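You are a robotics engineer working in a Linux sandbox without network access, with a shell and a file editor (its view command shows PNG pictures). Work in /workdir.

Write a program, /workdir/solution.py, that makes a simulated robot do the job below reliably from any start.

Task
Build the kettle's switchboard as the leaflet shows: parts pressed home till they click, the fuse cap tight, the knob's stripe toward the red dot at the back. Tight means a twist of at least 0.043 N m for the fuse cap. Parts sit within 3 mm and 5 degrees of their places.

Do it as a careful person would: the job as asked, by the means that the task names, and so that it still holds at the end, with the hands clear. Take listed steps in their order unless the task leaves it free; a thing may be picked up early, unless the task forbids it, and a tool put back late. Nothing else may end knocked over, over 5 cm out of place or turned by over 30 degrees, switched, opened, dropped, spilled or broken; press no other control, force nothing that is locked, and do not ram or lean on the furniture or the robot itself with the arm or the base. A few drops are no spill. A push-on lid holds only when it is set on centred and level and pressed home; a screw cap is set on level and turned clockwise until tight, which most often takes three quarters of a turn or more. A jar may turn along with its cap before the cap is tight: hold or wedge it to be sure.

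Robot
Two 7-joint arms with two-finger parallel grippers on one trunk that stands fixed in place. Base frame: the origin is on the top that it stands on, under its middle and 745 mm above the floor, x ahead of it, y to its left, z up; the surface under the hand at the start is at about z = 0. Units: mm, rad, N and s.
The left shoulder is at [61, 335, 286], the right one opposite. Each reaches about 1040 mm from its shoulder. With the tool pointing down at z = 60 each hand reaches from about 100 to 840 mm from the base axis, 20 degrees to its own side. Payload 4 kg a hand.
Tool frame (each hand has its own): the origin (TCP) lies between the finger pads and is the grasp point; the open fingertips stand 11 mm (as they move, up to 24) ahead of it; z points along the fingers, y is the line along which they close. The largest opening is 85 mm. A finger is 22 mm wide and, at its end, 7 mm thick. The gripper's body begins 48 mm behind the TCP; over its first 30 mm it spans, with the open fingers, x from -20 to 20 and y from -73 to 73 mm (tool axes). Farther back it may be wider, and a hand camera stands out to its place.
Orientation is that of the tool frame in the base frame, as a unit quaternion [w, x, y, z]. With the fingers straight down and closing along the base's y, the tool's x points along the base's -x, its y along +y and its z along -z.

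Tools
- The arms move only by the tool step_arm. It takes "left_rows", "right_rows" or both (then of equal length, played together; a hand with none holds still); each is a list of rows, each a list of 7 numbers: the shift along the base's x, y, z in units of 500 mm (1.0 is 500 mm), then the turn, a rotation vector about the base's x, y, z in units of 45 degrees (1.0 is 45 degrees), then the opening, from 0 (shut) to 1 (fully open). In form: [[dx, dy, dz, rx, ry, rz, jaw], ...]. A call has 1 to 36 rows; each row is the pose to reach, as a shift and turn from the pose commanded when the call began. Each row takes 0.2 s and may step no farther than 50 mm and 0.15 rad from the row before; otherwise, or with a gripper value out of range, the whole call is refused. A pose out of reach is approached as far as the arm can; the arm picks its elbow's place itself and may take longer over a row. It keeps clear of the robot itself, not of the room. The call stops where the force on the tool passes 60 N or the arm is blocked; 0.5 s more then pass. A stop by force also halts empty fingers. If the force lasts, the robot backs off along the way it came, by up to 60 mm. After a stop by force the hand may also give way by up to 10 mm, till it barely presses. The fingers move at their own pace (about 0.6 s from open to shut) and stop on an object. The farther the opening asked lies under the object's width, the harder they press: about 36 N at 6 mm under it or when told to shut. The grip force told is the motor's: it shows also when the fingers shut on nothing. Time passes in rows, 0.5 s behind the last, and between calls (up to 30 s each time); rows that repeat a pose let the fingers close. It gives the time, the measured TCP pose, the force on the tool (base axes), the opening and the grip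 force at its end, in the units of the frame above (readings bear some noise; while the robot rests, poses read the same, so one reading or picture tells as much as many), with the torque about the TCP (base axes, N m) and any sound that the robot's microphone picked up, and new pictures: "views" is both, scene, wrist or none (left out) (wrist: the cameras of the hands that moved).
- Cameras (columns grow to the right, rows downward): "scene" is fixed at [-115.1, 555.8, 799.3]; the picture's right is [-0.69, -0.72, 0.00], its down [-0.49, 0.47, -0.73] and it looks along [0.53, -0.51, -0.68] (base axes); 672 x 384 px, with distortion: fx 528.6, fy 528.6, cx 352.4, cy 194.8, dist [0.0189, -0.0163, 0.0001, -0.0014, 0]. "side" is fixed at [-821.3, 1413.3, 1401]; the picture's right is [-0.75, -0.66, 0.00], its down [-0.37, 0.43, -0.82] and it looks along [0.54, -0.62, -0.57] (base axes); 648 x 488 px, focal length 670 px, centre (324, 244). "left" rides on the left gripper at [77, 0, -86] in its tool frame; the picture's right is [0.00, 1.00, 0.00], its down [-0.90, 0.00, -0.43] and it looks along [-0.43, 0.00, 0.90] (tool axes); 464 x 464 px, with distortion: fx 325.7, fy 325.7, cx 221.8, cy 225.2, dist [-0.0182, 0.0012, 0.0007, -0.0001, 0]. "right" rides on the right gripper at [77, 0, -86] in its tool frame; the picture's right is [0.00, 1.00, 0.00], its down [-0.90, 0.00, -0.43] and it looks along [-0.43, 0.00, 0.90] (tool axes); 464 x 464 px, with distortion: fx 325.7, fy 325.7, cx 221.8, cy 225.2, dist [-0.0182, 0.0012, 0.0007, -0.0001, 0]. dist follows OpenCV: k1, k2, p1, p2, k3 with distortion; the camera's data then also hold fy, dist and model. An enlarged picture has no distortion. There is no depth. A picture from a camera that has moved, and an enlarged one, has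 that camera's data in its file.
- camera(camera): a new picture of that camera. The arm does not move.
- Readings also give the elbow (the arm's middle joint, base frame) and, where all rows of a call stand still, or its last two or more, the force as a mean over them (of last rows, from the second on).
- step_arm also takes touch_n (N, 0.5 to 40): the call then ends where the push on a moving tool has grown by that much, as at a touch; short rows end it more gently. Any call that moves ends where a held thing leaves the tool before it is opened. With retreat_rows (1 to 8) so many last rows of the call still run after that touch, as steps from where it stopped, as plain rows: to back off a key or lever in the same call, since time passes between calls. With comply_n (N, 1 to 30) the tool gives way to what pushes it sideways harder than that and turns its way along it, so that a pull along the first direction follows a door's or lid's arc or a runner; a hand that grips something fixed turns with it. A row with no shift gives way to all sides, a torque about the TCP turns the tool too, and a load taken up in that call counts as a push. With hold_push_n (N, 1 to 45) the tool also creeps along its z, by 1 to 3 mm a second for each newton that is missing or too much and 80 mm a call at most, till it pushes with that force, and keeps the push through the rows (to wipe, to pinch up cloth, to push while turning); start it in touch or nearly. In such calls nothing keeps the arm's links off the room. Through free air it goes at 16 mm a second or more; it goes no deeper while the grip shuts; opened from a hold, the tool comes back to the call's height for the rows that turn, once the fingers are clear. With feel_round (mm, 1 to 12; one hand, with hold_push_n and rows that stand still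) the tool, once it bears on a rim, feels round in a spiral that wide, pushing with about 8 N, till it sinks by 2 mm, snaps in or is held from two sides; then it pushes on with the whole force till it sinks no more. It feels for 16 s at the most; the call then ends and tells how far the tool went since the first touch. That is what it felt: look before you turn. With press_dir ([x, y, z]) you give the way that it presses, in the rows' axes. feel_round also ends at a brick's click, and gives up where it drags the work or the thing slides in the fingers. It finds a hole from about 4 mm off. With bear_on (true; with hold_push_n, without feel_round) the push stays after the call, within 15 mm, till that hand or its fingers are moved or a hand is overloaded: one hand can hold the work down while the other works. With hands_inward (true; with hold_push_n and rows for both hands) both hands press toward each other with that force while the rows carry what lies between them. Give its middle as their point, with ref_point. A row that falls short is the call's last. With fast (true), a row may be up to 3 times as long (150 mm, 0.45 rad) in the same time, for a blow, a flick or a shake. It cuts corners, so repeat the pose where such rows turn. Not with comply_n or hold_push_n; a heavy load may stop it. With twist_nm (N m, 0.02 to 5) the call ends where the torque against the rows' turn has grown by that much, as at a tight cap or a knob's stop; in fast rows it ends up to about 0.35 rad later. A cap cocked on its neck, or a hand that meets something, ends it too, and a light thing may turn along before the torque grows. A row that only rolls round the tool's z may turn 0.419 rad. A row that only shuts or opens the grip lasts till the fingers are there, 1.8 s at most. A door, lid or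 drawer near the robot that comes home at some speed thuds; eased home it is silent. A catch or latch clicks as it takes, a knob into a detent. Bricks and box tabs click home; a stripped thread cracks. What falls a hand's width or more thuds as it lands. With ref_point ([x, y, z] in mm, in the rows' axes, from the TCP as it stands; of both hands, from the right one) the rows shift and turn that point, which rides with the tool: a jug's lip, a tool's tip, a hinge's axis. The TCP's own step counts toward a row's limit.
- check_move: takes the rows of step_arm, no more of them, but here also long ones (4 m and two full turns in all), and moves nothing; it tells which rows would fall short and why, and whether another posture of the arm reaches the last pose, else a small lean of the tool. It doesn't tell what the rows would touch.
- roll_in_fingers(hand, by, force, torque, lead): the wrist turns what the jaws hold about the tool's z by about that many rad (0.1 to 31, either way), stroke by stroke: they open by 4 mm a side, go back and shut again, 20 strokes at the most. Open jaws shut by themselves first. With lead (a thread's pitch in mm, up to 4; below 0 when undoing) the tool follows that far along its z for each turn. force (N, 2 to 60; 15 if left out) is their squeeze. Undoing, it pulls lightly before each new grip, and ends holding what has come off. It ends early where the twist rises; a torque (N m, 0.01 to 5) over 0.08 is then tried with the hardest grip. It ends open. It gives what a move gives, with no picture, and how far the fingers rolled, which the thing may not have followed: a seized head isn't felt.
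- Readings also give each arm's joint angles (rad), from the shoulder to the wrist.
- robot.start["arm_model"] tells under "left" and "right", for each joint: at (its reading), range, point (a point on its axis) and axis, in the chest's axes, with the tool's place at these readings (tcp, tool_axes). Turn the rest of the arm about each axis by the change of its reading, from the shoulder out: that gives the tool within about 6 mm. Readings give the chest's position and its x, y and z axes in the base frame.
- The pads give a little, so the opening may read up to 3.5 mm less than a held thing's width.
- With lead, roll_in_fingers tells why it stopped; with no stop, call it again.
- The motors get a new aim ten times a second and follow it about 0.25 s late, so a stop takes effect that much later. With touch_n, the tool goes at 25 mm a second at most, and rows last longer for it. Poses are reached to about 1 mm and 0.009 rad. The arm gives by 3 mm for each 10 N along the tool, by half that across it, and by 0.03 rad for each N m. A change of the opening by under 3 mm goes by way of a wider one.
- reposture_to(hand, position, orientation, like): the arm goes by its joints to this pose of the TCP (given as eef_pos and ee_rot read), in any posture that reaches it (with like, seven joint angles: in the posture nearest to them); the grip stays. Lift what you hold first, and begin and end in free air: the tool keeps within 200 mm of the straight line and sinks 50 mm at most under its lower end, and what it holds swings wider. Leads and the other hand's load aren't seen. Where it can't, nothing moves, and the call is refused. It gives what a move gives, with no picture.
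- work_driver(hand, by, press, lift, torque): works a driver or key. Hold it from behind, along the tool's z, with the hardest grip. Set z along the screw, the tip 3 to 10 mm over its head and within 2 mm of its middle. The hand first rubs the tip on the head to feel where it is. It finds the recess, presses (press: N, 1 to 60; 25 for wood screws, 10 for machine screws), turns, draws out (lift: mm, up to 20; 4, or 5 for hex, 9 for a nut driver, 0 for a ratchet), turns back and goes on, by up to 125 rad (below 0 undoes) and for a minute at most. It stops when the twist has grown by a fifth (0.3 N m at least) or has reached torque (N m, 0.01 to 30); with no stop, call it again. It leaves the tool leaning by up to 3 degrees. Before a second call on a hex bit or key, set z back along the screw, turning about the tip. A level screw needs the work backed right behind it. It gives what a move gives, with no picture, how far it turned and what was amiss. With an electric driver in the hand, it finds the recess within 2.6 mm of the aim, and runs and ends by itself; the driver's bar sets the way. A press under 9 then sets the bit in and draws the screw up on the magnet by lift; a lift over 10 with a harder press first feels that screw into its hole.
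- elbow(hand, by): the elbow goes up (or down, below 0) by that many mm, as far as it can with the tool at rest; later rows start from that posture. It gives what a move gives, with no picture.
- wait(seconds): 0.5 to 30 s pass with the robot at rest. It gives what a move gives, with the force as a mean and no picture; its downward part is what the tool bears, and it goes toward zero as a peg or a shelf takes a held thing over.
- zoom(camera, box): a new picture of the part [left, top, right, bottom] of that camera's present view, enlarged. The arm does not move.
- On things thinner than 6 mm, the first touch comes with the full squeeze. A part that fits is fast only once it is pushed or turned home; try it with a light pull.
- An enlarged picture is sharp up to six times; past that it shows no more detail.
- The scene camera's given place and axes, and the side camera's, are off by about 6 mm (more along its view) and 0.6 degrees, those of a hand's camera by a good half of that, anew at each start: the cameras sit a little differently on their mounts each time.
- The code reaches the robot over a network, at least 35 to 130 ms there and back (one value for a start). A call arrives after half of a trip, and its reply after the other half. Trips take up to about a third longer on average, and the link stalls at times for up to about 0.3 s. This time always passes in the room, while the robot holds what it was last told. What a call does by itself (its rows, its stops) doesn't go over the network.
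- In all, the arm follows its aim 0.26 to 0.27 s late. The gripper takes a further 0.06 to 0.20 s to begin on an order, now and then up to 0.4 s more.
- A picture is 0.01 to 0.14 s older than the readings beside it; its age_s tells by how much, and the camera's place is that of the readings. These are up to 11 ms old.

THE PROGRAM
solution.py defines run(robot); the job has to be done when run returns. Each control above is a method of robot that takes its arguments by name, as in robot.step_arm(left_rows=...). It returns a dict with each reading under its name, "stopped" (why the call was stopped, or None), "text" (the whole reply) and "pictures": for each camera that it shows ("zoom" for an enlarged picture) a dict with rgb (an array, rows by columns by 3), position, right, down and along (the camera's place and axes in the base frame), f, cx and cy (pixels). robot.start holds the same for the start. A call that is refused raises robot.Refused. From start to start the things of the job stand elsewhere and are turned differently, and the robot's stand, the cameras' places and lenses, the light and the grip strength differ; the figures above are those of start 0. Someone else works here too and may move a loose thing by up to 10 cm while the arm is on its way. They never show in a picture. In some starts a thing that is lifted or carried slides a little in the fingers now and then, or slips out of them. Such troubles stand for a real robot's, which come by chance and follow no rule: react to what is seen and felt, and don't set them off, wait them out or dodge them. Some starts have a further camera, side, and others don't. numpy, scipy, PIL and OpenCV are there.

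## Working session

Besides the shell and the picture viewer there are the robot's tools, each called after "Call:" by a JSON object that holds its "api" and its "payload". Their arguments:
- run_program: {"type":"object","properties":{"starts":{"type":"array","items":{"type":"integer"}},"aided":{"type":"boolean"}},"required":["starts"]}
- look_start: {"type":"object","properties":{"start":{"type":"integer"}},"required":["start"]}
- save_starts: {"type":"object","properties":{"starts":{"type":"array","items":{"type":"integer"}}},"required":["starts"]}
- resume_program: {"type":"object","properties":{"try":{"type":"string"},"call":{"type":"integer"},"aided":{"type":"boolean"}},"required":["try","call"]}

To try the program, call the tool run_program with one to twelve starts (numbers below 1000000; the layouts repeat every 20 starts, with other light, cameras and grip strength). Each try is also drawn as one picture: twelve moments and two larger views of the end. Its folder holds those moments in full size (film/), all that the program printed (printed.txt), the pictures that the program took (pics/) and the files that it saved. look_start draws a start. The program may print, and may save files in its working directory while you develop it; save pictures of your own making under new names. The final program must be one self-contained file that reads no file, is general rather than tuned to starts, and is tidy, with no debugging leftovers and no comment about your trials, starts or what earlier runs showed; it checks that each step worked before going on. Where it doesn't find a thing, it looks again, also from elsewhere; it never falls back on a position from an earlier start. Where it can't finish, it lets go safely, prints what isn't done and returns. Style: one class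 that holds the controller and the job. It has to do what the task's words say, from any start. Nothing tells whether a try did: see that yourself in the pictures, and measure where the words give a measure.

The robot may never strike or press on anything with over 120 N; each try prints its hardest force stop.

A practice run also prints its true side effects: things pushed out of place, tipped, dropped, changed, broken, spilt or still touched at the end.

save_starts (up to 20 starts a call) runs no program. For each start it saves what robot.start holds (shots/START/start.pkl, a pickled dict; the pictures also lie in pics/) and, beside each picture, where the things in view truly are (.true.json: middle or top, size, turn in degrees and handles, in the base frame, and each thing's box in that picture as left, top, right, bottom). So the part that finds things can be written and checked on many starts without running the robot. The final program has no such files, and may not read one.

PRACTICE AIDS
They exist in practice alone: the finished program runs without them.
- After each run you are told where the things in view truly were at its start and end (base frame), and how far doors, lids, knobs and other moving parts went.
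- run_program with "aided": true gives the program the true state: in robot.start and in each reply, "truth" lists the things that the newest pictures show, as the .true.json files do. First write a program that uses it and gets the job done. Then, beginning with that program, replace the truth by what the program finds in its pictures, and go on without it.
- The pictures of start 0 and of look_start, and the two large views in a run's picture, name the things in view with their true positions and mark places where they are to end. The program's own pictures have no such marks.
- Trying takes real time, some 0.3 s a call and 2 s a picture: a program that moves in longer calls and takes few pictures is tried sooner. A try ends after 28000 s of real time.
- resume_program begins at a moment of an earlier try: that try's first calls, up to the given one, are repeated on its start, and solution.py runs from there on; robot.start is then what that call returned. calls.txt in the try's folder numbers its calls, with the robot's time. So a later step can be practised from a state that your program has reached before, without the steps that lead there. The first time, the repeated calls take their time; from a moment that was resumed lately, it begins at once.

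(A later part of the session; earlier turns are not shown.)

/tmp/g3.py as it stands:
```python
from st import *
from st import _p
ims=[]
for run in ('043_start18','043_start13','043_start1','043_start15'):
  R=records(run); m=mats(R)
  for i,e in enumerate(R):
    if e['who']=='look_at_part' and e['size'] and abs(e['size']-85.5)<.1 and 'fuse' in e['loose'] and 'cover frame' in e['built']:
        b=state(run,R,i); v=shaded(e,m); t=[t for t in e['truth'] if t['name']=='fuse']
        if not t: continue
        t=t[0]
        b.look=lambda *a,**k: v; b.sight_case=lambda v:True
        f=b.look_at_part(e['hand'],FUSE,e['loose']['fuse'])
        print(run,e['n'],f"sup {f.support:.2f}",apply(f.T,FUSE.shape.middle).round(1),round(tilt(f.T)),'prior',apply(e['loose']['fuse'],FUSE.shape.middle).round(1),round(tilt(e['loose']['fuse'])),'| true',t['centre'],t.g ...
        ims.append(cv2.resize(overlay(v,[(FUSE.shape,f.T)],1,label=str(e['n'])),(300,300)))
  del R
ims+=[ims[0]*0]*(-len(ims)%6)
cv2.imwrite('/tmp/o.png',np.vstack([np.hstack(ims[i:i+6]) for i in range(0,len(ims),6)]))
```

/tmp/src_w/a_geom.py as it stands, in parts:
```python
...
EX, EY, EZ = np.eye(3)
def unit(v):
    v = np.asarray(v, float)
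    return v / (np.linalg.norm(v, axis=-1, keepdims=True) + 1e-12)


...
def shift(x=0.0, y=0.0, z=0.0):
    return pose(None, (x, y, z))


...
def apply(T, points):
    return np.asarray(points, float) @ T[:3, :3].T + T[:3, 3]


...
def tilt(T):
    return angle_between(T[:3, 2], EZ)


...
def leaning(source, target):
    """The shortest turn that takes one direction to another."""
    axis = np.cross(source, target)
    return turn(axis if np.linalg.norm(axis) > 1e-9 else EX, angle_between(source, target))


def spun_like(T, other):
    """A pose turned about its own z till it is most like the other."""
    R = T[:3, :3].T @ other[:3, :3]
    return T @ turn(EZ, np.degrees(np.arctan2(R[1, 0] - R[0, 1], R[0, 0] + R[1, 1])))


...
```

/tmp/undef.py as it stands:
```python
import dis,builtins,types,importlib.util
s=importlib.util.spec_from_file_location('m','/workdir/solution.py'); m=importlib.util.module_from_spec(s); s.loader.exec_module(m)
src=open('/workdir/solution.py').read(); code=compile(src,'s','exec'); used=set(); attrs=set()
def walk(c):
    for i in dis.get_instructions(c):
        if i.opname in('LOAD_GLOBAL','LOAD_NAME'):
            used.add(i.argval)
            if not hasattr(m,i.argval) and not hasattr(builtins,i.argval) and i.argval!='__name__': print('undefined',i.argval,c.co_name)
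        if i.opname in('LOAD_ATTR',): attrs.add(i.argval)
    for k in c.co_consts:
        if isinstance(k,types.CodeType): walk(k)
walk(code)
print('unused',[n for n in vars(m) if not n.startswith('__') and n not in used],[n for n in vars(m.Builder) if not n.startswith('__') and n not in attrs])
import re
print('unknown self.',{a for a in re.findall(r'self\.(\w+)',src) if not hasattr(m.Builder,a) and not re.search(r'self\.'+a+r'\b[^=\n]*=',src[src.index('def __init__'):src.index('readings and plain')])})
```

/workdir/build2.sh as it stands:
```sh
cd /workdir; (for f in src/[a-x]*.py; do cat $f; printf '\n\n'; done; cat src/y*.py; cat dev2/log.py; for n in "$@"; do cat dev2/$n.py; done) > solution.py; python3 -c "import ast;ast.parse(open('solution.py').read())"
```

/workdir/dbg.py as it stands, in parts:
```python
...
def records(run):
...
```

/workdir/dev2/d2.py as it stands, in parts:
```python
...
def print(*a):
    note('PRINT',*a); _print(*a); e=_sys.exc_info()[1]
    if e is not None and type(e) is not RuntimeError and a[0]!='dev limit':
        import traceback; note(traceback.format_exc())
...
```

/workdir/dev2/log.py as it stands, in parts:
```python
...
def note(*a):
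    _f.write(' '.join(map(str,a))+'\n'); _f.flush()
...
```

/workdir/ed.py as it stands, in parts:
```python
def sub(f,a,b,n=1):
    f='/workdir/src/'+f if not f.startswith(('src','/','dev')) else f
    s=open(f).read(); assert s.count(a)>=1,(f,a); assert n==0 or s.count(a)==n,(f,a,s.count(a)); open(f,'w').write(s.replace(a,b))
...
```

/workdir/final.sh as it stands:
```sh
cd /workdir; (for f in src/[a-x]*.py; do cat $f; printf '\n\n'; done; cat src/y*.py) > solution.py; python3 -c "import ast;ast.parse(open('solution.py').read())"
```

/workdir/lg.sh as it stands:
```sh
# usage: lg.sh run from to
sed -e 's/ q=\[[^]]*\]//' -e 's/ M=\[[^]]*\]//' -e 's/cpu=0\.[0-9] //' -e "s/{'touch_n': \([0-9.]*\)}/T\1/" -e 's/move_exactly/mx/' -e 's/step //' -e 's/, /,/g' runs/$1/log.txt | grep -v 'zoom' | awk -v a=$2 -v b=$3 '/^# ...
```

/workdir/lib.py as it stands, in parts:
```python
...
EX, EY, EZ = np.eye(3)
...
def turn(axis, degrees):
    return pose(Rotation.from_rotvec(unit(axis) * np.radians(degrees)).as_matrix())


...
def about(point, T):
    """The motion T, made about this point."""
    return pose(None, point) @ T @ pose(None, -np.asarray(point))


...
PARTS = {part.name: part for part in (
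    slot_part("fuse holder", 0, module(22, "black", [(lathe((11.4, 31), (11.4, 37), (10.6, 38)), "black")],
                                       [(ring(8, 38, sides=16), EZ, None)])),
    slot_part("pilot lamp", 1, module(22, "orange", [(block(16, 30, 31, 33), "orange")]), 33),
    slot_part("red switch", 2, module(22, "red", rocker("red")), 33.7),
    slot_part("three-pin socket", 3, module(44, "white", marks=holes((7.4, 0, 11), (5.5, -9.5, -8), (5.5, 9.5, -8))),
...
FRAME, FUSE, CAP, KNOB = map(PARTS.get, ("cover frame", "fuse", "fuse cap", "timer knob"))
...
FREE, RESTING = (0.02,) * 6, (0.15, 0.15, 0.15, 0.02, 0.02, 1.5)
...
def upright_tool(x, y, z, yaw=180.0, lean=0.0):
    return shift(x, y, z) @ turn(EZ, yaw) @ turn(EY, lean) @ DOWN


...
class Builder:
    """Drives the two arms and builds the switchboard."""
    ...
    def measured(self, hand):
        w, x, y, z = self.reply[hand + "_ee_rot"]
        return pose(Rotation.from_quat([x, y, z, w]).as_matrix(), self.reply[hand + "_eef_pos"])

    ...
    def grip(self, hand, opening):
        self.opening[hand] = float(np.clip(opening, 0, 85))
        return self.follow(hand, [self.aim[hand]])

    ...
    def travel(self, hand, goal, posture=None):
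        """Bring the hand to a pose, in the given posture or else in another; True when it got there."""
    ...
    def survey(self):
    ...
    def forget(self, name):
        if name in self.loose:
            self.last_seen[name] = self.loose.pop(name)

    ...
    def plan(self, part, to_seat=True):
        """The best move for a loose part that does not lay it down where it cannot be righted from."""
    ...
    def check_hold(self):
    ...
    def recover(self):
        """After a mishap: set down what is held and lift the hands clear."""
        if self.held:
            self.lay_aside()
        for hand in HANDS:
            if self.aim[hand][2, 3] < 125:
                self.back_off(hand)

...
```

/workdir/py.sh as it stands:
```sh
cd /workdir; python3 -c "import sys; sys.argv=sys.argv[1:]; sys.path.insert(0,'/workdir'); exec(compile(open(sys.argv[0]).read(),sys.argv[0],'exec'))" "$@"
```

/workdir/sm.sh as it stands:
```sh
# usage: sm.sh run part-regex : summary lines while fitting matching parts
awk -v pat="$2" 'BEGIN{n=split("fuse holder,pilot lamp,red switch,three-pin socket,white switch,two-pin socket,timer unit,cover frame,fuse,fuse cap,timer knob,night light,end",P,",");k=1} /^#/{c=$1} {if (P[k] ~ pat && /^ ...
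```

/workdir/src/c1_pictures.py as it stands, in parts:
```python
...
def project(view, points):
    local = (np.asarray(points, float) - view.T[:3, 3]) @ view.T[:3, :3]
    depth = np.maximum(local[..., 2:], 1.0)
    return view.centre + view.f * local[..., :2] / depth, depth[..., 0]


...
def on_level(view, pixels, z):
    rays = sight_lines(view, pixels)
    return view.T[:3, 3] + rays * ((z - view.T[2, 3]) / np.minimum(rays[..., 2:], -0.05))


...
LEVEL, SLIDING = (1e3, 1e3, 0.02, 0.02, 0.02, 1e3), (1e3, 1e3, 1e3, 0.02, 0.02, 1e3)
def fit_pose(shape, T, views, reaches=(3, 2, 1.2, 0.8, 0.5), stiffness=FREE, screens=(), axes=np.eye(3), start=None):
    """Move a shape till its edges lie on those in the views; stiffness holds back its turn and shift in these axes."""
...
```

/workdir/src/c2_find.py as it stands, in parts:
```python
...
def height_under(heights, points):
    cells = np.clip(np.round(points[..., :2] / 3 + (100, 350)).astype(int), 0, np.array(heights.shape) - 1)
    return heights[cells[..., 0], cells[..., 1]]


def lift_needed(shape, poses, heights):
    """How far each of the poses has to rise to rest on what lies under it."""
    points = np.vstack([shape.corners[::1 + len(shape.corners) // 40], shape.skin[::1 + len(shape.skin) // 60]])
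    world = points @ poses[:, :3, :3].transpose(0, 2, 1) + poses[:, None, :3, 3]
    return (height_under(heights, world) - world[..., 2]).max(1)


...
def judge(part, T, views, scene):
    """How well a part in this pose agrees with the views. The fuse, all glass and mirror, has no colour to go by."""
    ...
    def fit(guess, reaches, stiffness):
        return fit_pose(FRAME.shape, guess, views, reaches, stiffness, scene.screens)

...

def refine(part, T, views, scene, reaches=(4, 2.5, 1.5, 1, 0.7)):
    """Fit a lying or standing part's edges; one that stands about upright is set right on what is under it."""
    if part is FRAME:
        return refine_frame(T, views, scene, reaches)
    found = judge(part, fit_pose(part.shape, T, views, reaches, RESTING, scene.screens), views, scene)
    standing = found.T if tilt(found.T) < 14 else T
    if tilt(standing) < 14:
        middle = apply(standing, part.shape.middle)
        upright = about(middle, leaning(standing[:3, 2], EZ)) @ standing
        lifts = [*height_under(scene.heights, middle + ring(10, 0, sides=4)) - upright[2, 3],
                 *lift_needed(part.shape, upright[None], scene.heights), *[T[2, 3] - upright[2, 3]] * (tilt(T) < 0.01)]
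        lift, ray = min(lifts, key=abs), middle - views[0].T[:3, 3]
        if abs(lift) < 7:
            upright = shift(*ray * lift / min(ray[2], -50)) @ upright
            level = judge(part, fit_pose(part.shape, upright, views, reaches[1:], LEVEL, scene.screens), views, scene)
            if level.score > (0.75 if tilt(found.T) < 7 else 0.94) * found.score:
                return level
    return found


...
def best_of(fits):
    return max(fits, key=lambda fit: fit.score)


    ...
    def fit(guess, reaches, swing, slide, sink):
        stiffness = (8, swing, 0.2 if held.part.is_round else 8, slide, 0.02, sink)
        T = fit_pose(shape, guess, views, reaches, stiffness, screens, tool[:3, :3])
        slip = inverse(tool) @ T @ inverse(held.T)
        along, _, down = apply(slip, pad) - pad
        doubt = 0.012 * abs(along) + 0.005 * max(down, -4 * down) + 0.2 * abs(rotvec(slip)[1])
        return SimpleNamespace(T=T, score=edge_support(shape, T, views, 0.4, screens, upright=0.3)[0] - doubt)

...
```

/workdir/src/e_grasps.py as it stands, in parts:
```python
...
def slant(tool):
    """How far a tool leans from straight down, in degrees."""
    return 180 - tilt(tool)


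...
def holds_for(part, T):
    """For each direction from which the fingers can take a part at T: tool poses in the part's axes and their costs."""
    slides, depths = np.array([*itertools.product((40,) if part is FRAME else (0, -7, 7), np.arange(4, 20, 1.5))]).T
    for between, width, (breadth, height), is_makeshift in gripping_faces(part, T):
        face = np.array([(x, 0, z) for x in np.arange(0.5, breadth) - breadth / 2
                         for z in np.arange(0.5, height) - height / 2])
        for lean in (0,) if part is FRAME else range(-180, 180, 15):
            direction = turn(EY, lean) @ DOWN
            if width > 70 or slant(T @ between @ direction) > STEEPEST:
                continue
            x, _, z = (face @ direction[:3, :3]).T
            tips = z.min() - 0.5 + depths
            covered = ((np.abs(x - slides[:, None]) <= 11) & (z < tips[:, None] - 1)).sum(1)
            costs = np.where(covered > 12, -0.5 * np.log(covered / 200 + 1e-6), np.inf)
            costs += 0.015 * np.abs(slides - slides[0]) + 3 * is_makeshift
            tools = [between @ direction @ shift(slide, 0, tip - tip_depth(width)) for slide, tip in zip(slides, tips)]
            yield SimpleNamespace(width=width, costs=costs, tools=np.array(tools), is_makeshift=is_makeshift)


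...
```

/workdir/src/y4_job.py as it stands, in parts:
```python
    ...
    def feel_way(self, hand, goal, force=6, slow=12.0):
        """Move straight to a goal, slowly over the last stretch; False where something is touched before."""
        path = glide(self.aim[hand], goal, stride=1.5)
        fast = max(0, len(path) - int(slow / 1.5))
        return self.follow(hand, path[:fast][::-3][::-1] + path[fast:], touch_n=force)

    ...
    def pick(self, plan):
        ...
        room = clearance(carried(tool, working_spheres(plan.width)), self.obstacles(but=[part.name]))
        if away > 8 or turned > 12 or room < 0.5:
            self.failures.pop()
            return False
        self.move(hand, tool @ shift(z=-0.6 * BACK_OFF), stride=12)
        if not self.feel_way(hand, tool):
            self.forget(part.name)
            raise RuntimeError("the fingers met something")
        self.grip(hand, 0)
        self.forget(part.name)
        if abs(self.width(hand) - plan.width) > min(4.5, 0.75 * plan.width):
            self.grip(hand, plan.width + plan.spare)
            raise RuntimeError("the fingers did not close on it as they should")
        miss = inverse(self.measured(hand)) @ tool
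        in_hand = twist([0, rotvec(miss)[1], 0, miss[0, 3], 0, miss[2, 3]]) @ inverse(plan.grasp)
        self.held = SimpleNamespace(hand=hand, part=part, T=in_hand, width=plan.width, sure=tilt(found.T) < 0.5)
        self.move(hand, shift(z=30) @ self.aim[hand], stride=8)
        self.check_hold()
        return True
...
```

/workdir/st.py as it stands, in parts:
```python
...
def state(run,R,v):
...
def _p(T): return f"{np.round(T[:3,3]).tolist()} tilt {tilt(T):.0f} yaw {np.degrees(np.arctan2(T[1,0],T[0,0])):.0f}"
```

```bash
cd /workdir && grep -n "def on_level" -A8 src/c1_pictures.py; grep -n "def leaning" -A8 src/a_geom.py; cat > /tmp/e5.py <<'E'
from ed import *
sub('c2_find.py','''def refine(part, T, views, scene, reaches=(4, 2.5, 1.5, 1, 0.7)):''','''def lay_fuse(found, views, scene):
    """The fuse as lying flat on what is under it, unless the fit that leans or floats is much the better."""
    length, ends = FUSE.shape.size[2], apply(found.T, np.outer((0, 1), FUSE.shape.size * EZ))
    level = height_under(scene.heights, ends).min() + FUSE.shape.size[0] / 2
    foot, head = on_level(views[0], project(views[0], ends)[0], level)
    flat = spun_like(shift(*(foot + head) / 2) @ leaning(EZ, unit(head - foot)), found.T)
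    poses = np.array([fit_pose(FUSE.shape, flat @ shift(z=along - length / 2), views, (2.5, 1.5, 1, 0.7), LEVEL,
                               scene.screens) for along in range(-6, 7, 3)])
    fits = [judge(FUSE, T, views, scene) for T in poses[np.abs(lift_needed(FUSE.shape, poses, scene.heights)) < 1]]
    return best_of([fit for fit in fits if fit.score > 0.8 * found.score] or [found])


def refine(part, T, views, scene, reaches=(4, 2.5, 1.5, 1, 0.7)):''')
sub('c2_find.py','''    standing = found.T if tilt(found.T) < 14 else T
''','''    if part is FUSE and 25 < tilt(found.T) < 155:
        return lay_fuse(found, views, scene)
    standing = found.T if tilt(found.T) < 14 else T
''')
E
sh py.sh /tmp/e5.py; sh py.sh /tmp/g3.py
```

```text
27:def on_level(view, pixels, z):
28-    rays = sight_lines(view, pixels)
29-    return view.T[:3, 3] + rays * ((z - view.T[2, 3]) / np.minimum(rays[..., 2:], -0.05))
30-
31-
32-def in_picture(view, pixels, margin=2):
33-    return ((pixels >= margin) & (pixels <= view.size - 1 - margin)).all(-1)
34-
35-
78:def leaning(source, target):
79-    """The shortest turn that takes one direction to another."""
80-    axis = np.cross(source, target)
81-    return turn(axis if np.linalg.norm(axis) > 1e-9 else EX, angle_between(source, target))
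82-
83-
84-def spun_like(T, other):
85-    """A pose turned about its own z till it is most like the other."""
86-    R = T[:3, :3].T @ other[:3, :3]
043_start18 403 sup 0.72 [384.4 249.9  26.5] 0 prior [386.5 251.4  26.5] 0 | true [385.0, 250.0, 27.0] 0 [9.0, 44.0]
043_start18 427 sup 0.84 [338.5  89.6  21.8] 122 prior [338.4  88.6  21.8] 124 | true [338.0, 88.0, 21.0] 56 [9.0, 34.0]
043_start18 448 sup 0.81 [334.   88.3  20.2] 59 prior [334.4  90.6  20.1] 60 | true [334.0, 90.0, 21.0] 58 [8.0, 33.0]
043_start18 461 sup 0.75 [299.3 166.1  12. ] 90 prior [296.4 163.9  11.8] 90 | true [297.0, 164.0, 12.0] 90 [8.0, 16.0]
043_start18 480 sup 0.69 [301.5 157.5  12. ] 90 prior [303.5 159.3  18.7] 72 | true [302.0, 158.0, 12.0] 90 [8.0, 17.0]
043_start18 502 sup 0.67 [302.2 158.   12. ] 90 prior [303.1 157.4  20.6] 66 | true [302.0, 157.0, 12.0] 90 [8.0, 16.0]
043_start18 522 sup 0.74 [301.4 157.5  12. ] 90 prior [304.  158.5  19.1] 111 | true [302.0, 157.0, 12.0] 90 [8.0, 16.0]
043_start18 536 sup 0.77 [301.8 157.6  12. ] 90 prior [303.  157.4  20. ] 107 | true [302.0, 157.0, 12.0] 90 [8.0, 16.0]
043_start18 553 sup 0.81 [302.7 157.8  12. ] 90 prior [303.4 157.6  18.2] 107 | true [302.0, 157.0, 12.0] 90 [8.0, 16.0]
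043_start18 571 sup 0.74 [305.5 154.5  12. ] 90 prior [305.8 153.6  18.6] 106 | true [305.0, 154.0, 12.0] 90 [8.0, 16.0]
043_start18 587 sup 0.76 [303.6 152.3  12. ] 90 prior [307.1 155.2  15.7] 86 | true [305.0, 153.0, 12.0] 90 [8.0, 16.0]
043_start18 605 sup 0.76 [304.1 152.   12. ] 90 prior [304.7 152.9  19.3] 107 | true [304.0, 153.0, 12.0] 90 [8.0, 16.0]
043_start13 340 sup 0.74 [385.2 349.4  26.5] 0 prior [384.8 350.2  26.5] 0 | true [385.0, 350.0, 27.0] 0 [9.0, 44.0]
043_start13 385 sup 0.60 [351.7 225.7  26.6] 177 prior [350.7 226.   26.6] 179 | true [352.0, 225.0, 27.0] 0 [9.0, 44.0]
043_start1 355 sup 0.75 [435.1 300.3  26.5] 0 prior [434.6 300.2  26.5] 0 | true [435.0, 300.0, 27.0] 0 [9.0, 44.0]
043_start1 412 sup 0.62 [403.9 174.1  26.6] 179 prior [403.1 174.1  26.6] 179 | true [403.0, 175.0, 27.0] 0 [9.0, 44.0]
043_start1 427 sup 0.76 [247.7 175.1  26.5] 180 prior [247.7 175.5  26.5] 180 | true [247.0, 175.0, 27.0] 0 [9.0, 44.0]
043_start1 445 sup 0.82 [248.3 272.   12. ] 90 prior [248.1 272.   12.7] 90 | true [248.0, 272.0, 12.0] 90 [8.0, 16.0]
043_start1 462 sup 0.78 [250.9 272.1  12. ] 90 prior [250.5 271.9  15.2] 79 | true [251.0, 272.0, 12.0] 90 [9.0, 16.0]
043_start1 486 sup 0.76 [248.5 273.2  12. ] 90 prior [247.1 272.9  12.2] 90 | true [248.0, 273.0, 12.0] 90 [8.0, 17.0]
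043_start15 418 sup 0.67 [435.2 299.6  26.5] 0 prior [435.1 299.7  26.5] 0 | true [435.0, 300.0, 27.0] 0 [9.0, 44.0]
043_start15 438 sup 0.59 [387.3 150.6  23.8] 34 prior [384.4 145.   22.7] 47 | true [384.0, 145.0, 19.0] 64 [8.0, 31.0]
043_start15 440 sup 0.63 [389.4 153.5  23.8] 33 prior [387.3 150.6  23.8] 34 | true [384.0, 145.0, 19.0] 64 [8.0, 31.0]
043_start15 456 sup 0.78 [384.2 144.8  18.2] 64 prior [383.8 144.8  18.2] 63 | true [384.0, 145.0, 19.0] 64 [8.0, 31.0]
043_start15 469 sup 0.73 [344.5 212.9  12. ] 90 prior [345.4 212.3  11.1] 90 | true [344.0, 213.0, 12.0] 90 [8.0, 16.0]
043_start15 481 sup 0.76 [332.1 210.4  12. ] 90 prior [332.5 212.3  11.5] 90 | true [333.0, 213.0, 12.0] 90 [8.0, 16.0]
```

```bash
cd /workdir && cat > /tmp/e6.py <<'E'
from ed import *
sub('c2_find.py','''    found = judge(part, fit_pose(part.shape, T, views, reaches, RESTING, scene.screens), views, scene)
    if part is FUSE and 25 < tilt(found.T) < 155:
''','''    if part is FUSE and tilt(T) > 100:  # its ends are alike
        T = T @ about(part.shape.middle, turn(EY, 180))
    found = judge(part, fit_pose(part.shape, T, views, reaches, RESTING, scene.screens), views, scene)
    if part is FUSE and tilt(found.T) > 25:
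''')
sub('y4_job.py','''        self.grip(hand, 0)
        self.forget(part.name)
''','''        if part is FUSE and tilt(found.T) > 30:  # so thin a thing is only caught with the fingertips on the ground
            self.feel_way(hand, tool @ shift(z=3), force=3)
        self.grip(hand, 0)
        self.forget(part.name)
''')
sub('e_grasps.py','''    slides, depths = np.array([*itertools.product((40,) if part is FRAME else (0, -7, 7), np.arange(4, 20, 1.5))]).T
''','''    offsets = (40,) if part is FRAME else (0, -7, 7, -10, 10) if part is FUSE else (0, -7, 7)
    slides, depths = np.array([*itertools.product(offsets, np.arange(4, 20, 1.5))]).T
''')
E
sh py.sh /tmp/e6.py; cat > /tmp/g4.py <<'E'
from st import *
from st import _p
run='043_start13'; R=records(run)
i=[i for i,e in enumerate(R) if e['n']<431][-1]; b=state(run,R,i); del R
c=b.case
for name,T in [('end %.1f'%d, c@shift(-140-d,17,-47)@turn(EX,90)) for d in (3,4,6,9,14)]+[('front %.1f'%d, c@shift(-90,-52-d,-47)@turn(EY,90)) for d in (3,5,9)]+[('back %.1f'%d, c@shift(-110,52+d,-47)@turn(EY,90)) for d in (3,5,9)]+[('ledge %.1f'%d, c@shift(-110,33+d,-37)@turn(EY,90)) for d in (3,6,12)]+[('endledge %.1f'%d, c@shift(-124-d,17,-37)@turn(EX,90)) for d in (3,6,12)]+[('top', c@shift(-100,10,14)@turn(EY,90))]:
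    b.loose['fuse']=T; t0=time.process_time(); r=b.plan(FUSE)
    print(name, r and (r.hand,round(r.cost,2),r.width,r.spare,r.grasp[:3,3].round(1),round(slant(T@r.grasp)),_p(r.goal.T)),round(time.process_time()-t0,1))
E
sh py.sh /tmp/g4.py
```

```text
end 3.0 None 4.8
end 4.0 None 4.5
end 6.0 ('right', np.float64(12.35), np.float64(35.0), 18, array([-7. , 22. , 17.5]), 0, '[236.0, 243.0, 13.0] tilt 90 yaw -180') 8.6
end 9.0 ('right', np.float64(12.35), np.float64(35.0), 18, array([-7. , 22. , 17.5]), 0, '[236.0, 243.0, 13.0] tilt 90 yaw -180') 8.7
end 14.0 ('right', np.float64(12.25), np.float64(35.0), 18, array([ 0. , 22. , 17.5]), 0, '[236.0, 243.0, 13.0] tilt 90 yaw -180') 8.7
front 3.0 None 4.5
front 5.0 None 4.3
front 9.0 ('right', np.float64(12.18), np.float64(35.0), 18, array([-22. ,  -7. ,  17.5]), 0, '[200.0, 229.0, 13.0] tilt 90 yaw -0') 8.3
back 3.0 None 4.2
back 5.0 None 4.4
back 9.0 ('right', np.float64(12.45), np.float64(35.0), 18, array([-22. ,   7. ,  17.5]), 0, '[236.0, 243.0, 13.0] tilt 90 yaw 180') 8.8
ledge 3.0 None 5.7
ledge 6.0 None 5.3
ledge 12.0 None 5.1
endledge 3.0 None 5.1
endledge 6.0 None 5.0
endledge 12.0 None 4.8
top None 5.4
```

```bash
cd /workdir && cat > /tmp/e7.py <<'E'
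from ed import *
sub('e_grasps.py','''    offsets = (40,) if part is FRAME else (0, -7, 7, -10, 10) if part is FUSE else (0, -7, 7)
    slides, depths = np.array([*itertools.product(offsets, np.arange(4, 20, 1.5))]).T
''','''    slides, depths = np.array([*itertools.product((40,) if part is FRAME else (0, -7, 7), np.arange(4, 20, 1.5))]).T
''')
E
sh py.sh /tmp/e7.py; cat > dev2/fdrop.py <<'E'

LIMIT=3000
_follow=Builder.follow
def _dropping(self,hand,path,**o):
    f=_sys._getframe(1); names=[]
    while f: names.append(f.f_code.co_name); f=f.f_back
    if not hasattr(self,'_todrop'):
        self._rng=np.random.default_rng(int(abs(self.robot.start['left_eef_pos'][0]*10+self.robot.start['pictures']['left']['rgb'].mean()*1000))); self._todrop=3
    if self.held and self.held.part is FUSE and self._todrop and names[0]=='steer' and 'travel' in names and 'insert' in names and len(path)>=1:
        self._todrop-=1; k=int(self._rng.integers(1,len(path)//2+2)); self._tries={}
        _follow(self,hand,path[:k]); note('>> DROP',self.held.part.name,_p(self.measured(hand)@self.held.T))
        self.opening[hand]=min(85,self.held.width+14); _follow(self,hand,[self.aim[hand]]*4)
        self.opening[hand]=0; _follow(self,hand,[self.aim[hand]]*4)
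        return False
    return _follow(self,hand,path,**o)
Builder.follow=_dropping
def _build(self):
    self.survey(); self.fit(PARTS['fuse holder']); self.fit(FUSE); self.recover()
Builder.build=_build
E
sh final.sh && python3 /tmp/undef.py; awk 'length>120{print FILENAME": "FNR}' src/*.py; sh build2.sh d2 fdrop
```

```text
unused ['run'] []
unknown self. set()
```

Call:
{"api": "run_program", "payload": {"starts": [18,3,6,11,14], "aided": true}}

```text
start 18: the program ran to its end; ended at 243 s after 171 calls; force stops 0; side effects: none; picture: runs/044_start18/film.png
truly, at the start (base frame, mm): fuse middle [385.0, 250.0, 27.0], turned -90.0 degrees; fuse holder middle [106.0, 11.0, 19.0], turned -35.0 degrees; pilot lamp middle [234.0, -376.0, 26.0], turned 85.0 degrees; red switch middle [288.0, -286.0, 26.0], turned -69.0 degrees; three-pin socket middle [191.0, 267.0, 25.0], turned -15.0 degrees; white switch middle [164.0, 197.0, 26.0], turned 0.0 degrees; two-pin socket middle [469.0, 233.0, 16.0], turned -115.0 degrees; timer unit middle [353.0, -497.0, 21.0], turned -54.0 degrees; cover frame middle [205.0, -60.0, 24.0], turned -90.0 degrees; fuse cap middle [333.0, 259.0, 20.0], turned -136.0 degrees; timer knob middle [341.0, -372.0, 18.0], turned 72.0 degrees; night light middle [447.0, -419.0, 25.0], turned -113.0 degrees; leaflet middle [560.0, -160.0, 133.0], turned -90.0 degrees; switchboard case middle [330.0, -60.0, 34.0], turned -90.0 degrees; green work board middle [290.0, -60.0, 14.0], turned -90.0 degrees
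truly, at the end (base frame, mm): fuse middle [330.0, 41.0, 70.0], turned -109.0 degrees; fuse holder middle [330.0, 41.0, 58.0], turned 90.0 degrees; pilot lamp middle [234.0, -376.0, 26.0], turned 85.0 degrees; red switch middle [288.0, -286.0, 26.0], turned -69.0 degrees; three-pin socket middle [191.0, 267.0, 25.0], turned -15.0 degrees; white switch middle [164.0, 197.0, 26.0], turned 0.0 degrees; two-pin socket middle [469.0, 233.0, 16.0], turned -115.0 degrees; timer unit middle [353.0, -497.0, 21.0], turned -54.0 degrees; cover frame middle [205.0, -60.0, 24.0], turned -90.0 degrees; fuse cap middle [333.0, 259.0, 20.0], turned -136.0 degrees; timer knob middle [341.0, -372.0, 18.0], turned 71.0 degrees; night light middle [447.0, -419.0, 25.0], turned -113.0 degrees; switchboard case middle [330.0, -60.0, 34.0], turned -90.0 degrees; green work board middle [290.0, -60.0, 14.0], turned -90.0 degrees; leaflet middle [560.0, -160.0, 133.0], turned -90.0 degrees
Trouble with the fuse: it has left the fingers.

start 3: the program ran to its end; ended at 242 s after 188 calls; force stops 0; side effects: none; picture: runs/044_start3/film.png
truly, at the start (base frame, mm): fuse middle [435.0, 200.0, 27.0], turned -90.0 degrees; fuse holder middle [152.0, -46.0, 19.0], turned 142.0 degrees; pilot lamp middle [505.0, -479.0, 21.0], turned 71.0 degrees; red switch middle [387.0, -305.0, 26.0], turned 130.0 degrees; three-pin socket middle [517.0, 275.0, 16.0], turned -17.0 degrees; white switch middle [199.0, 109.0, 26.0], turned 60.0 degrees; two-pin socket middle [340.0, 284.0, 20.0], turned 66.0 degrees; timer unit middle [165.0, -235.0, 25.0], turned -112.0 degrees; cover frame middle [255.0, -110.0, 24.0], turned -90.0 degrees; fuse cap middle [337.0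, 134.0, 20.0], turned 55.0 degrees; timer knob middle [398.0, -418.0, 18.0], turned 133.0 degrees; night light middle [193.0, -429.0, 34.0], turned 103.0 degrees; switchboard case middle [380.0, -110.0, 34.0], turned -90.0 degrees; leaflet middle [610.0, -210.0, 133.0], turned -90.0 degrees; green work board middle [340.0, -110.0, 14.0], turned -90.0 degrees
truly, at the end (base frame, mm): fuse middle [380.0, -9.0, 70.0], turned -102.0 degrees; fuse holder middle [380.0, -9.0, 58.0], turned 90.0 degrees; pilot lamp middle [505.0, -479.0, 21.0], turned 72.0 degrees; red switch middle [387.0, -305.0, 26.0], turned 130.0 degrees; three-pin socket middle [517.0, 275.0, 16.0], turned -17.0 degrees; white switch middle [199.0, 109.0, 26.0], turned 60.0 degrees; two-pin socket middle [340.0, 284.0, 20.0], turned 66.0 degrees; timer unit middle [165.0, -235.0, 25.0], turned -112.0 degrees; cover frame middle [255.0, -110.0, 24.0], turned -90.0 degrees; fuse cap middle [337.0, 134.0, 20.0], turned 55.0 degrees; timer knob middle [398.0, -418.0, 18.0], turned 133.0 degrees; night light middle [193.0, -429.0, 34.0], turned 103.0 degrees; switchboard case middle [380.0, -110.0, 34.0], turned -90.0 degrees; green work board middle [340.0, -110.0, 14.0], turned -90.0 degrees; leaflet middle [610.0, -210.0, 133.0], turned -90.0 degrees; steeping pan middle [295.0, 820.0, 25.0], turned -90.0 degrees
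Trouble with the fuse: it has left the fingers.

start 6: the program ran to its end; ended at 212 s after 145 calls; force stops 0; side effects: none; picture: runs/044_start6/film.png
truly, at the start (base frame, mm): fuse middle [385.0, 200.0, 27.0], turned -90.0 degrees; fuse holder middle [398.0, 127.0, 28.0], turned -151.0 degrees; pilot lamp middle [104.0, -30.0, 17.0], turned 4.0 degrees; red switch middle [321.0, -311.0, 26.0], turned 46.0 degrees; three-pin socket middle [379.0, 286.0, 16.0], turned -31.0 degrees; white switch middle [155.0, 49.0, 26.0], turned -158.0 degrees; two-pin socket middle [115.0, 189.0, 20.0], turned 21.0 degrees; timer unit middle [400.0, -327.0, 30.0], turned -73.0 degrees; cover frame middle [205.0, -110.0, 24.0], turned -90.0 degrees; fuse cap middle [229.0, 142.0, 20.0], turned -177.0 degrees; timer knob middle [343.0, -415.0, 18.0], turned 131.0 degrees; night light middle [287.0, -472.0, 34.0], turned -175.0 degrees; leaflet middle [564.0, -282.0, 133.0], turned -91.0 degrees; switchboard case middle [330.0, -110.0, 34.0], turned -90.0 degrees; green work board middle [290.0, -110.0, 14.0], turned -90.0 degrees
truly, at the end (base frame, mm): fuse middle [330.0, -9.0, 70.0], turned -84.0 degrees; fuse holder middle [330.0, -9.0, 58.0], turned -90.0 degrees; pilot lamp middle [104.0, -30.0, 17.0], turned 4.0 degrees; red switch middle [321.0, -311.0, 26.0], turned 46.0 degrees; three-pin socket middle [379.0, 286.0, 16.0], turned -31.0 degrees; white switch middle [155.0, 49.0, 26.0], turned -158.0 degrees; two-pin socket middle [115.0, 189.0, 20.0], turned 21.0 degrees; timer unit middle [400.0, -327.0, 30.0], turned -73.0 degrees; cover frame middle [205.0, -110.0, 24.0], turned -90.0 degrees; fuse cap middle [229.0,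 142.0, 20.0], turned -177.0 degrees; timer knob middle [343.0, -415.0, 18.0], turned 131.0 degrees; night light middle [287.0, -472.0, 34.0], turned -175.0 degrees; switchboard case middle [330.0, -110.0, 34.0], turned -90.0 degrees; green work board middle [290.0, -110.0, 14.0], turned -90.0 degrees; leaflet middle [564.0, -282.0, 133.0], turned -91.0 degrees; steeping pan middle [245.0, 820.0, 25.0], turned -90.0 degrees
Trouble with the fuse: it has left the fingers.

start 11: the program ran to its end; ended at 212 s after 151 calls; force stops 0; side effects: none; picture: runs/044_start11/film.png
truly, at the start (base frame, mm): fuse middle [385.0, 350.0, 27.0], turned -90.0 degrees; fuse holder middle [99.0, 65.0, 19.0], turned 77.0 degrees; pilot lamp middle [115.0, -133.0, 11.0], turned 31.0 degrees; red switch middle [266.0, -134.0, 26.0], turned 89.0 degrees; three-pin socket middle [306.0, 267.0, 25.0], turned 58.0 degrees; white switch middle [109.0, 197.0, 11.0], turned 0.0 degrees; two-pin socket middle [382.0, 438.0, 16.0], turned -139.0 degrees; timer unit middle [56.0, -220.0, 21.0], turned 179.0 degrees; cover frame middle [205.0, 40.0, 24.0], turned -90.0 degrees; fuse cap middle [302.0, 407.0, 20.0], turned 113.0 degrees; timer knob middle [226.0, -323.0, 18.0], turned -70.0 degrees; night light middle [416.0, -168.0, 34.0], turned 133.0 degrees; switchboard case middle [330.0, 40.0, 34.0], turned -90.0 degrees; leaflet middle [560.0, -60.0, 133.0], turned -90.0 degrees; green work board middle [290.0, 40.0, 14.0], turned -90.0 degrees
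truly, at the end (base frame, mm): fuse middle [330.0, 141.0, 70.0], turned -114.0 degrees; fuse holder middle [330.0, 141.0, 58.0], turned 90.0 degrees; pilot lamp middle [115.0, -133.0, 11.0], turned 31.0 degrees; red switch middle [266.0, -134.0, 26.0], turned 89.0 degrees; three-pin socket middle [306.0, 267.0, 25.0], turned 58.0 degrees; white switch middle [109.0, 197.0, 11.0], turned 0.0 degrees; two-pin socket middle [382.0, 438.0, 16.0], turned -139.0 degrees; timer unit middle [56.0, -220.0, 21.0], turned 179.0 degrees; cover frame middle [205.0, 40.0, 24.0], turned -90.0 degrees; fuse cap middle [302.0, 407.0, 20.0], turned 113.0 degrees; timer knob middle [226.0, -323.0, 18.0], turned -70.0 degrees; night light middle [416.0, -168.0, 34.0], turned 133.0 degrees; switchboard case middle [330.0, 40.0, 34.0], turned -90.0 degrees; green work board middle [290.0, 40.0, 14.0], turned -90.0 degrees; leaflet middle [560.0, -60.0, 133.0], turned -90.0 degrees
Trouble with the fuse: it has left the fingers.

start 14: the program ran to its end; ended at 215 s after 154 calls; force stops 0; side effects: none; picture: runs/044_start14/film.png
truly, at the start (base frame, mm): fuse middle [435.0, 300.0, 27.0], turned -90.0 degrees; fuse holder middle [618.0, 157.0, 19.0], turned -148.0 degrees; pilot lamp middle [393.0, -427.0, 17.0], turned 149.0 degrees; red switch middle [407.0, -264.0, 26.0], turned 95.0 degrees; three-pin socket middle [336.0, 223.0, 25.0], turned 35.0 degrees; white switch middle [290.0, 159.0, 26.0], turned 6.0 degrees; two-pin socket middle [512.0, 156.0, 20.0], turned -104.0 degrees; timer unit middle [168.0, -273.0, 21.0], turned -84.0 degrees; cover frame middle [255.0, -10.0, 24.0], turned -90.0 degrees; fuse cap middle [400.0, 289.0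, 20.0], turned -115.0 degrees; timer knob middle [337.0, -332.0, 18.0], turned 20.0 degrees; night light middle [241.0, -217.0, 34.0], turned 44.0 degrees; leaflet middle [610.0, -113.0, 133.0], turned -92.0 degrees; switchboard case middle [380.0, -10.0, 34.0], turned -90.0 degrees; green work board middle [340.0, -10.0, 14.0], turned -90.0 degrees
truly, at the end (base frame, mm): fuse middle [380.0, 91.0, 70.0], turned -103.0 degrees; fuse holder middle [380.0, 91.0, 58.0], turned 90.0 degrees; pilot lamp middle [393.0, -427.0, 17.0], turned 149.0 degrees; red switch middle [407.0, -264.0, 26.0], turned 95.0 degrees; three-pin socket middle [336.0, 223.0, 25.0], turned 35.0 degrees; white switch middle [290.0, 159.0, 26.0], turned 6.0 degrees; two-pin socket middle [512.0, 156.0, 20.0], turned -104.0 degrees; timer unit middle [168.0, -273.0, 21.0], turned -84.0 degrees; cover frame middle [255.0, -10.0, 24.0], turned -90.0 degrees; fuse cap middle [400.0, 289.0, 20.0], turned -115.0 degrees; timer knob middle [337.0, -332.0, 18.0], turned 20.0 degrees; night light middle [241.0, -217.0, 34.0], turned 44.0 degrees; switchboard case middle [380.0, -10.0, 34.0], turned -90.0 degrees; green work board middle [340.0, -10.0, 14.0], turned -90.0 degrees; leaflet middle [610.0, -113.0, 133.0], turned -92.0 degrees
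Trouble with the fuse: it has left the fingers.
```

```bash
cd /workdir && for s in 18 3 6 11 14; do echo == $s; sh sm.sh 044_start$s 'pilot' 150 | grep "DROP\|plan\|look_at\|sight_held"; done; sh lg.sh 044_start18 100 171 140 | grep "feel_way T3" -A1
```

```text
== 18
#120 plan fuse right cost 0.96 w 6 spare 18 grasp [0.0,0.0,46.32] r[0.0,0.0,-30.0] slant 0 seat [330.1,40.6,58.3] tilt 0.0 yaw -90.3
#122 look_at_part fuse sup 0.68 col 0.35 [384.8,249.7,9.0] tilt 0.0 yaw -89.9 moved [0.5 0.3]
#127 DROP fuse [352.9,124.0,74.6] tilt 0.2 yaw -90.3
#130 DROP fuse [341.4,80.9,86.9] tilt 0.4 yaw -90.1
#133 DROP fuse [331.7,40.6,100.5] tilt 0.1 yaw -90.5
#148 plan fuse left cost 0.84 w 6 spare 18 grasp [0.0,0.0,46.32] r[0.0,0.0,60.0] slant 0 seat [329.9,41.6,58.3] tilt 0.0 yaw 60.0
#150 look_at_part fuse sup 0.71 col 0.35 [353.6,124.0,9.0] tilt 0.0 yaw 67.7 moved [0.7 1.1]
#156 sight_held [-0.16,0.16,-46.9] r[0.0,-0.1,-60.0] sure True at [327.2,40.4,99.8] tilt 0.3 yaw 60.1
#160 sight_held [0.11,0.33,-46.9] r[0.0,-0.1,-59.9] sure True at [330.2,41.1,80.9] tilt 0.3 yaw 59.7
== 3
#97 plan fuse left cost 0.90 w 6 spare 18 grasp [0.0,0.0,46.32] r[-0.0,-0.0,-120.0] slant 0 seat [380.1,-9.0,58.3] tilt 0.0 yaw -120.0
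#99 look_at_part fuse sup 0.70 col 0.35 [435.0,200.2,9.0] tilt 0.0 yaw -89.9 moved [0.7 0. ]
#104 DROP fuse [424.3,158.9,52.6] tilt 0.1 yaw -95.7
#107 DROP fuse [402.4,75.3,76.9] tilt 0.3 yaw -108.0
#110 DROP fuse [380.6,-8.7,101.3] tilt 0.2 yaw -119.9
#165 plan fuse right cost 0.91 w 6 spare 18 grasp [0.0,0.0,46.32] r[-0.0,-0.0,-90.0] slant 0 seat [380.2,-8.0,58.3] tilt 0.0 yaw -29.9
#167 look_at_part fuse sup 0.73 col 0.35 [423.5,158.2,9.0] tilt 0.0 yaw -12.5 moved [0.7 0.1]
#173 sight_held [-0.35,-0.21,-46.4] r[0.0,0.0,90.0] sure True at [379.7,-8.3,100.9] tilt 0.3 yaw -29.5
#177 sight_held [-0.19,-0.01,-46.4] r[0.0,0.0,90.1] sure True at [379.9,-8.8,81.1] tilt 0.3 yaw -29.9
== 6
#95 plan fuse right cost 0.95 w 6 spare 18 grasp [0.0,0.0,46.32] r[0.0,0.0,-30.0] slant 0 seat [330.4,-9.3,58.3] tilt 0.0 yaw -89.9
#97 look_at_part fuse sup 0.70 col 0.35 [385.4,199.6,9.0] tilt 0.0 yaw -90.1 moved [0.3 0.1]
#102 DROP fuse [347.2,60.2,82.0] tilt 0.5 yaw -90.1
#105 DROP fuse [329.1,-9.4,100.5] tilt 0.2 yaw -89.6
#108 DROP fuse [329.3,-9.3,100.3] tilt 0.2 yaw -90.1
#122 plan fuse right cost 0.87 w 6 spare 18 grasp [0.0,0.0,46.32] r[0.0,0.0,30.0] slant 0 seat [330.4,-9.3,58.3] tilt 0.0 yaw -119.9
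#124 look_at_part fuse sup 0.77 col 0.35 [348.9,61.7,9.0] tilt 0.0 yaw -126.8 moved [1.1 1.5]
#130 sight_held [0.04,-0.27,-46.1] r[0.0,-0.0,-30.2] sure True at [329.1,-8.6,99.3] tilt 0.2 yaw -119.9
#134 sight_held [0.32,-0.2,-46.1] r[-0.0,-0.0,-30.9] sure True at [329.3,-10.1,79.5] tilt 0.0 yaw -121.1
== 11
#100 plan fuse left cost 1.00 w 6 spare 18 grasp [0.0,0.0,46.32] r[-0.0,-0.0,-90.0] slant 0 seat [330.1,141.2,58.3] tilt 0.0 yaw -120.2
#104 look_at_part fuse sup 0.72 col 0.35 [384.6,349.8,9.0] tilt 0.0 yaw -89.9 moved [0.5 0.2]
#109 DROP fuse [373.7,308.8,51.3] tilt 0.1 yaw -95.8
#112 DROP fuse [362.2,266.8,63.8] tilt 0.2 yaw -101.9
#115 DROP fuse [351.5,225.0,76.4] tilt 0.5 yaw -108.2
#128 plan fuse left cost 0.88 w 6 spare 18 grasp [0.0,0.0,46.32] r[0.0,0.0,180.0] slant 0 seat [329.7,141.0,58.3] tilt 0.0 yaw -29.9
#130 look_at_part fuse sup 0.73 col 0.35 [373.4,308.3,9.0] tilt 0.0 yaw -12.7 moved [0.4 0.2]
#136 sight_held [0.06,0.28,-46.1] r[-0.2,0.0,180.0] sure True at [330.0,140.0,100.5] tilt 0.1 yaw -29.8
#140 sight_held [0.27,0.38,-46.1] r[0.2,0.0,-180.0] sure True at [329.6,140.9,80.8] tilt 0.1 yaw -30.3
== 14
#102 plan fuse left cost 0.89 w 6 spare 18 grasp [0.0,0.0,46.32] r[-0.0,-0.0,-90.0] slant 0 seat [379.4,91.2,58.3] tilt 0.0 yaw -119.9
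#104 look_at_part fuse sup 0.68 col 0.35 [434.7,299.9,9.0] tilt 0.0 yaw -89.9 moved [0.3 0. ]
#109 DROP fuse [423.0,257.3,51.0] tilt 0.2 yaw -96.2
#112 DROP fuse [412.6,217.7,63.3] tilt 0.1 yaw -102.1
#115 DROP fuse [402.0,175.2,76.2] tilt 0.1 yaw -108.1
#129 plan fuse left cost 0.99 w 6 spare 18 grasp [0.0,0.0,46.32] r[0.0,0.0,180.0] slant 20 seat [379.9,91.2,58.3] tilt 0.0 yaw -29.9
#131 look_at_part fuse sup 0.77 col 0.35 [422.6,258.0,9.0] tilt 0.0 yaw -36.6 moved [12.2 19.8]
#131 plan fuse left cost 0.88 w 6 spare 18 grasp [0.0,0.0,46.32] r[-0.0,-0.0,-150.0] slant 0 seat [379.9,91.2,58.3] tilt 0.0 yaw -59.9
#133 look_at_part fuse sup 0.67 col 0.35 [422.8,257.8,9.0] tilt 0.0 yaw -37.7 moved [0.3 0.5]
#139 sight_held [0.23,0.05,-46.1] r[0.4,0.1,149.9] sure True at [380.0,91.9,100.4] tilt 0.2 yaw -59.8
#143 sight_held [0.25,0.07,-46.1] r[0.4,0.1,149.2] sure True at [379.7,90.8,80.8] tilt 0.4 yaw -60.3
```

```bash
cd /workdir && cat > dev2/fdrop.py <<'E'

LIMIT=3000
_ins=Builder.insert
def _ins2(self,plan):
    if not hasattr(self,'_todrop'):
        self._rng=np.random.default_rng(int(abs(self.robot.start['left_eef_pos'][0]*10+self.robot.start['pictures']['left']['rgb'].mean()*1000))); self._todrop=3
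    if plan.part is FUSE and self._todrop:
        self._todrop-=1; self._tries={}; hand=plan.hand
        for _ in range(10):
            s=self.case@shift(-self._rng.uniform(175,290),self._rng.uniform(-20,80),0)
            if self.travel(hand,upright_tool(s[0,3],s[1,3],100,180+self._rng.uniform(-90,90),self._rng.uniform(25,35))): break
        note('>> DROP',self.held.part.name,_p(self.measured(hand)@self.held.T))
        self.grip(hand,20); self.grip(hand,0); self.check_hold()
    _ins(self,plan)
Builder.insert=_ins2
def _build(self):
    self.survey(); self.fit(PARTS['fuse holder']); self.fit(FUSE); self.recover()
Builder.build=_build
E
sh build2.sh d2 fdrop
```

```text
(no output)
```

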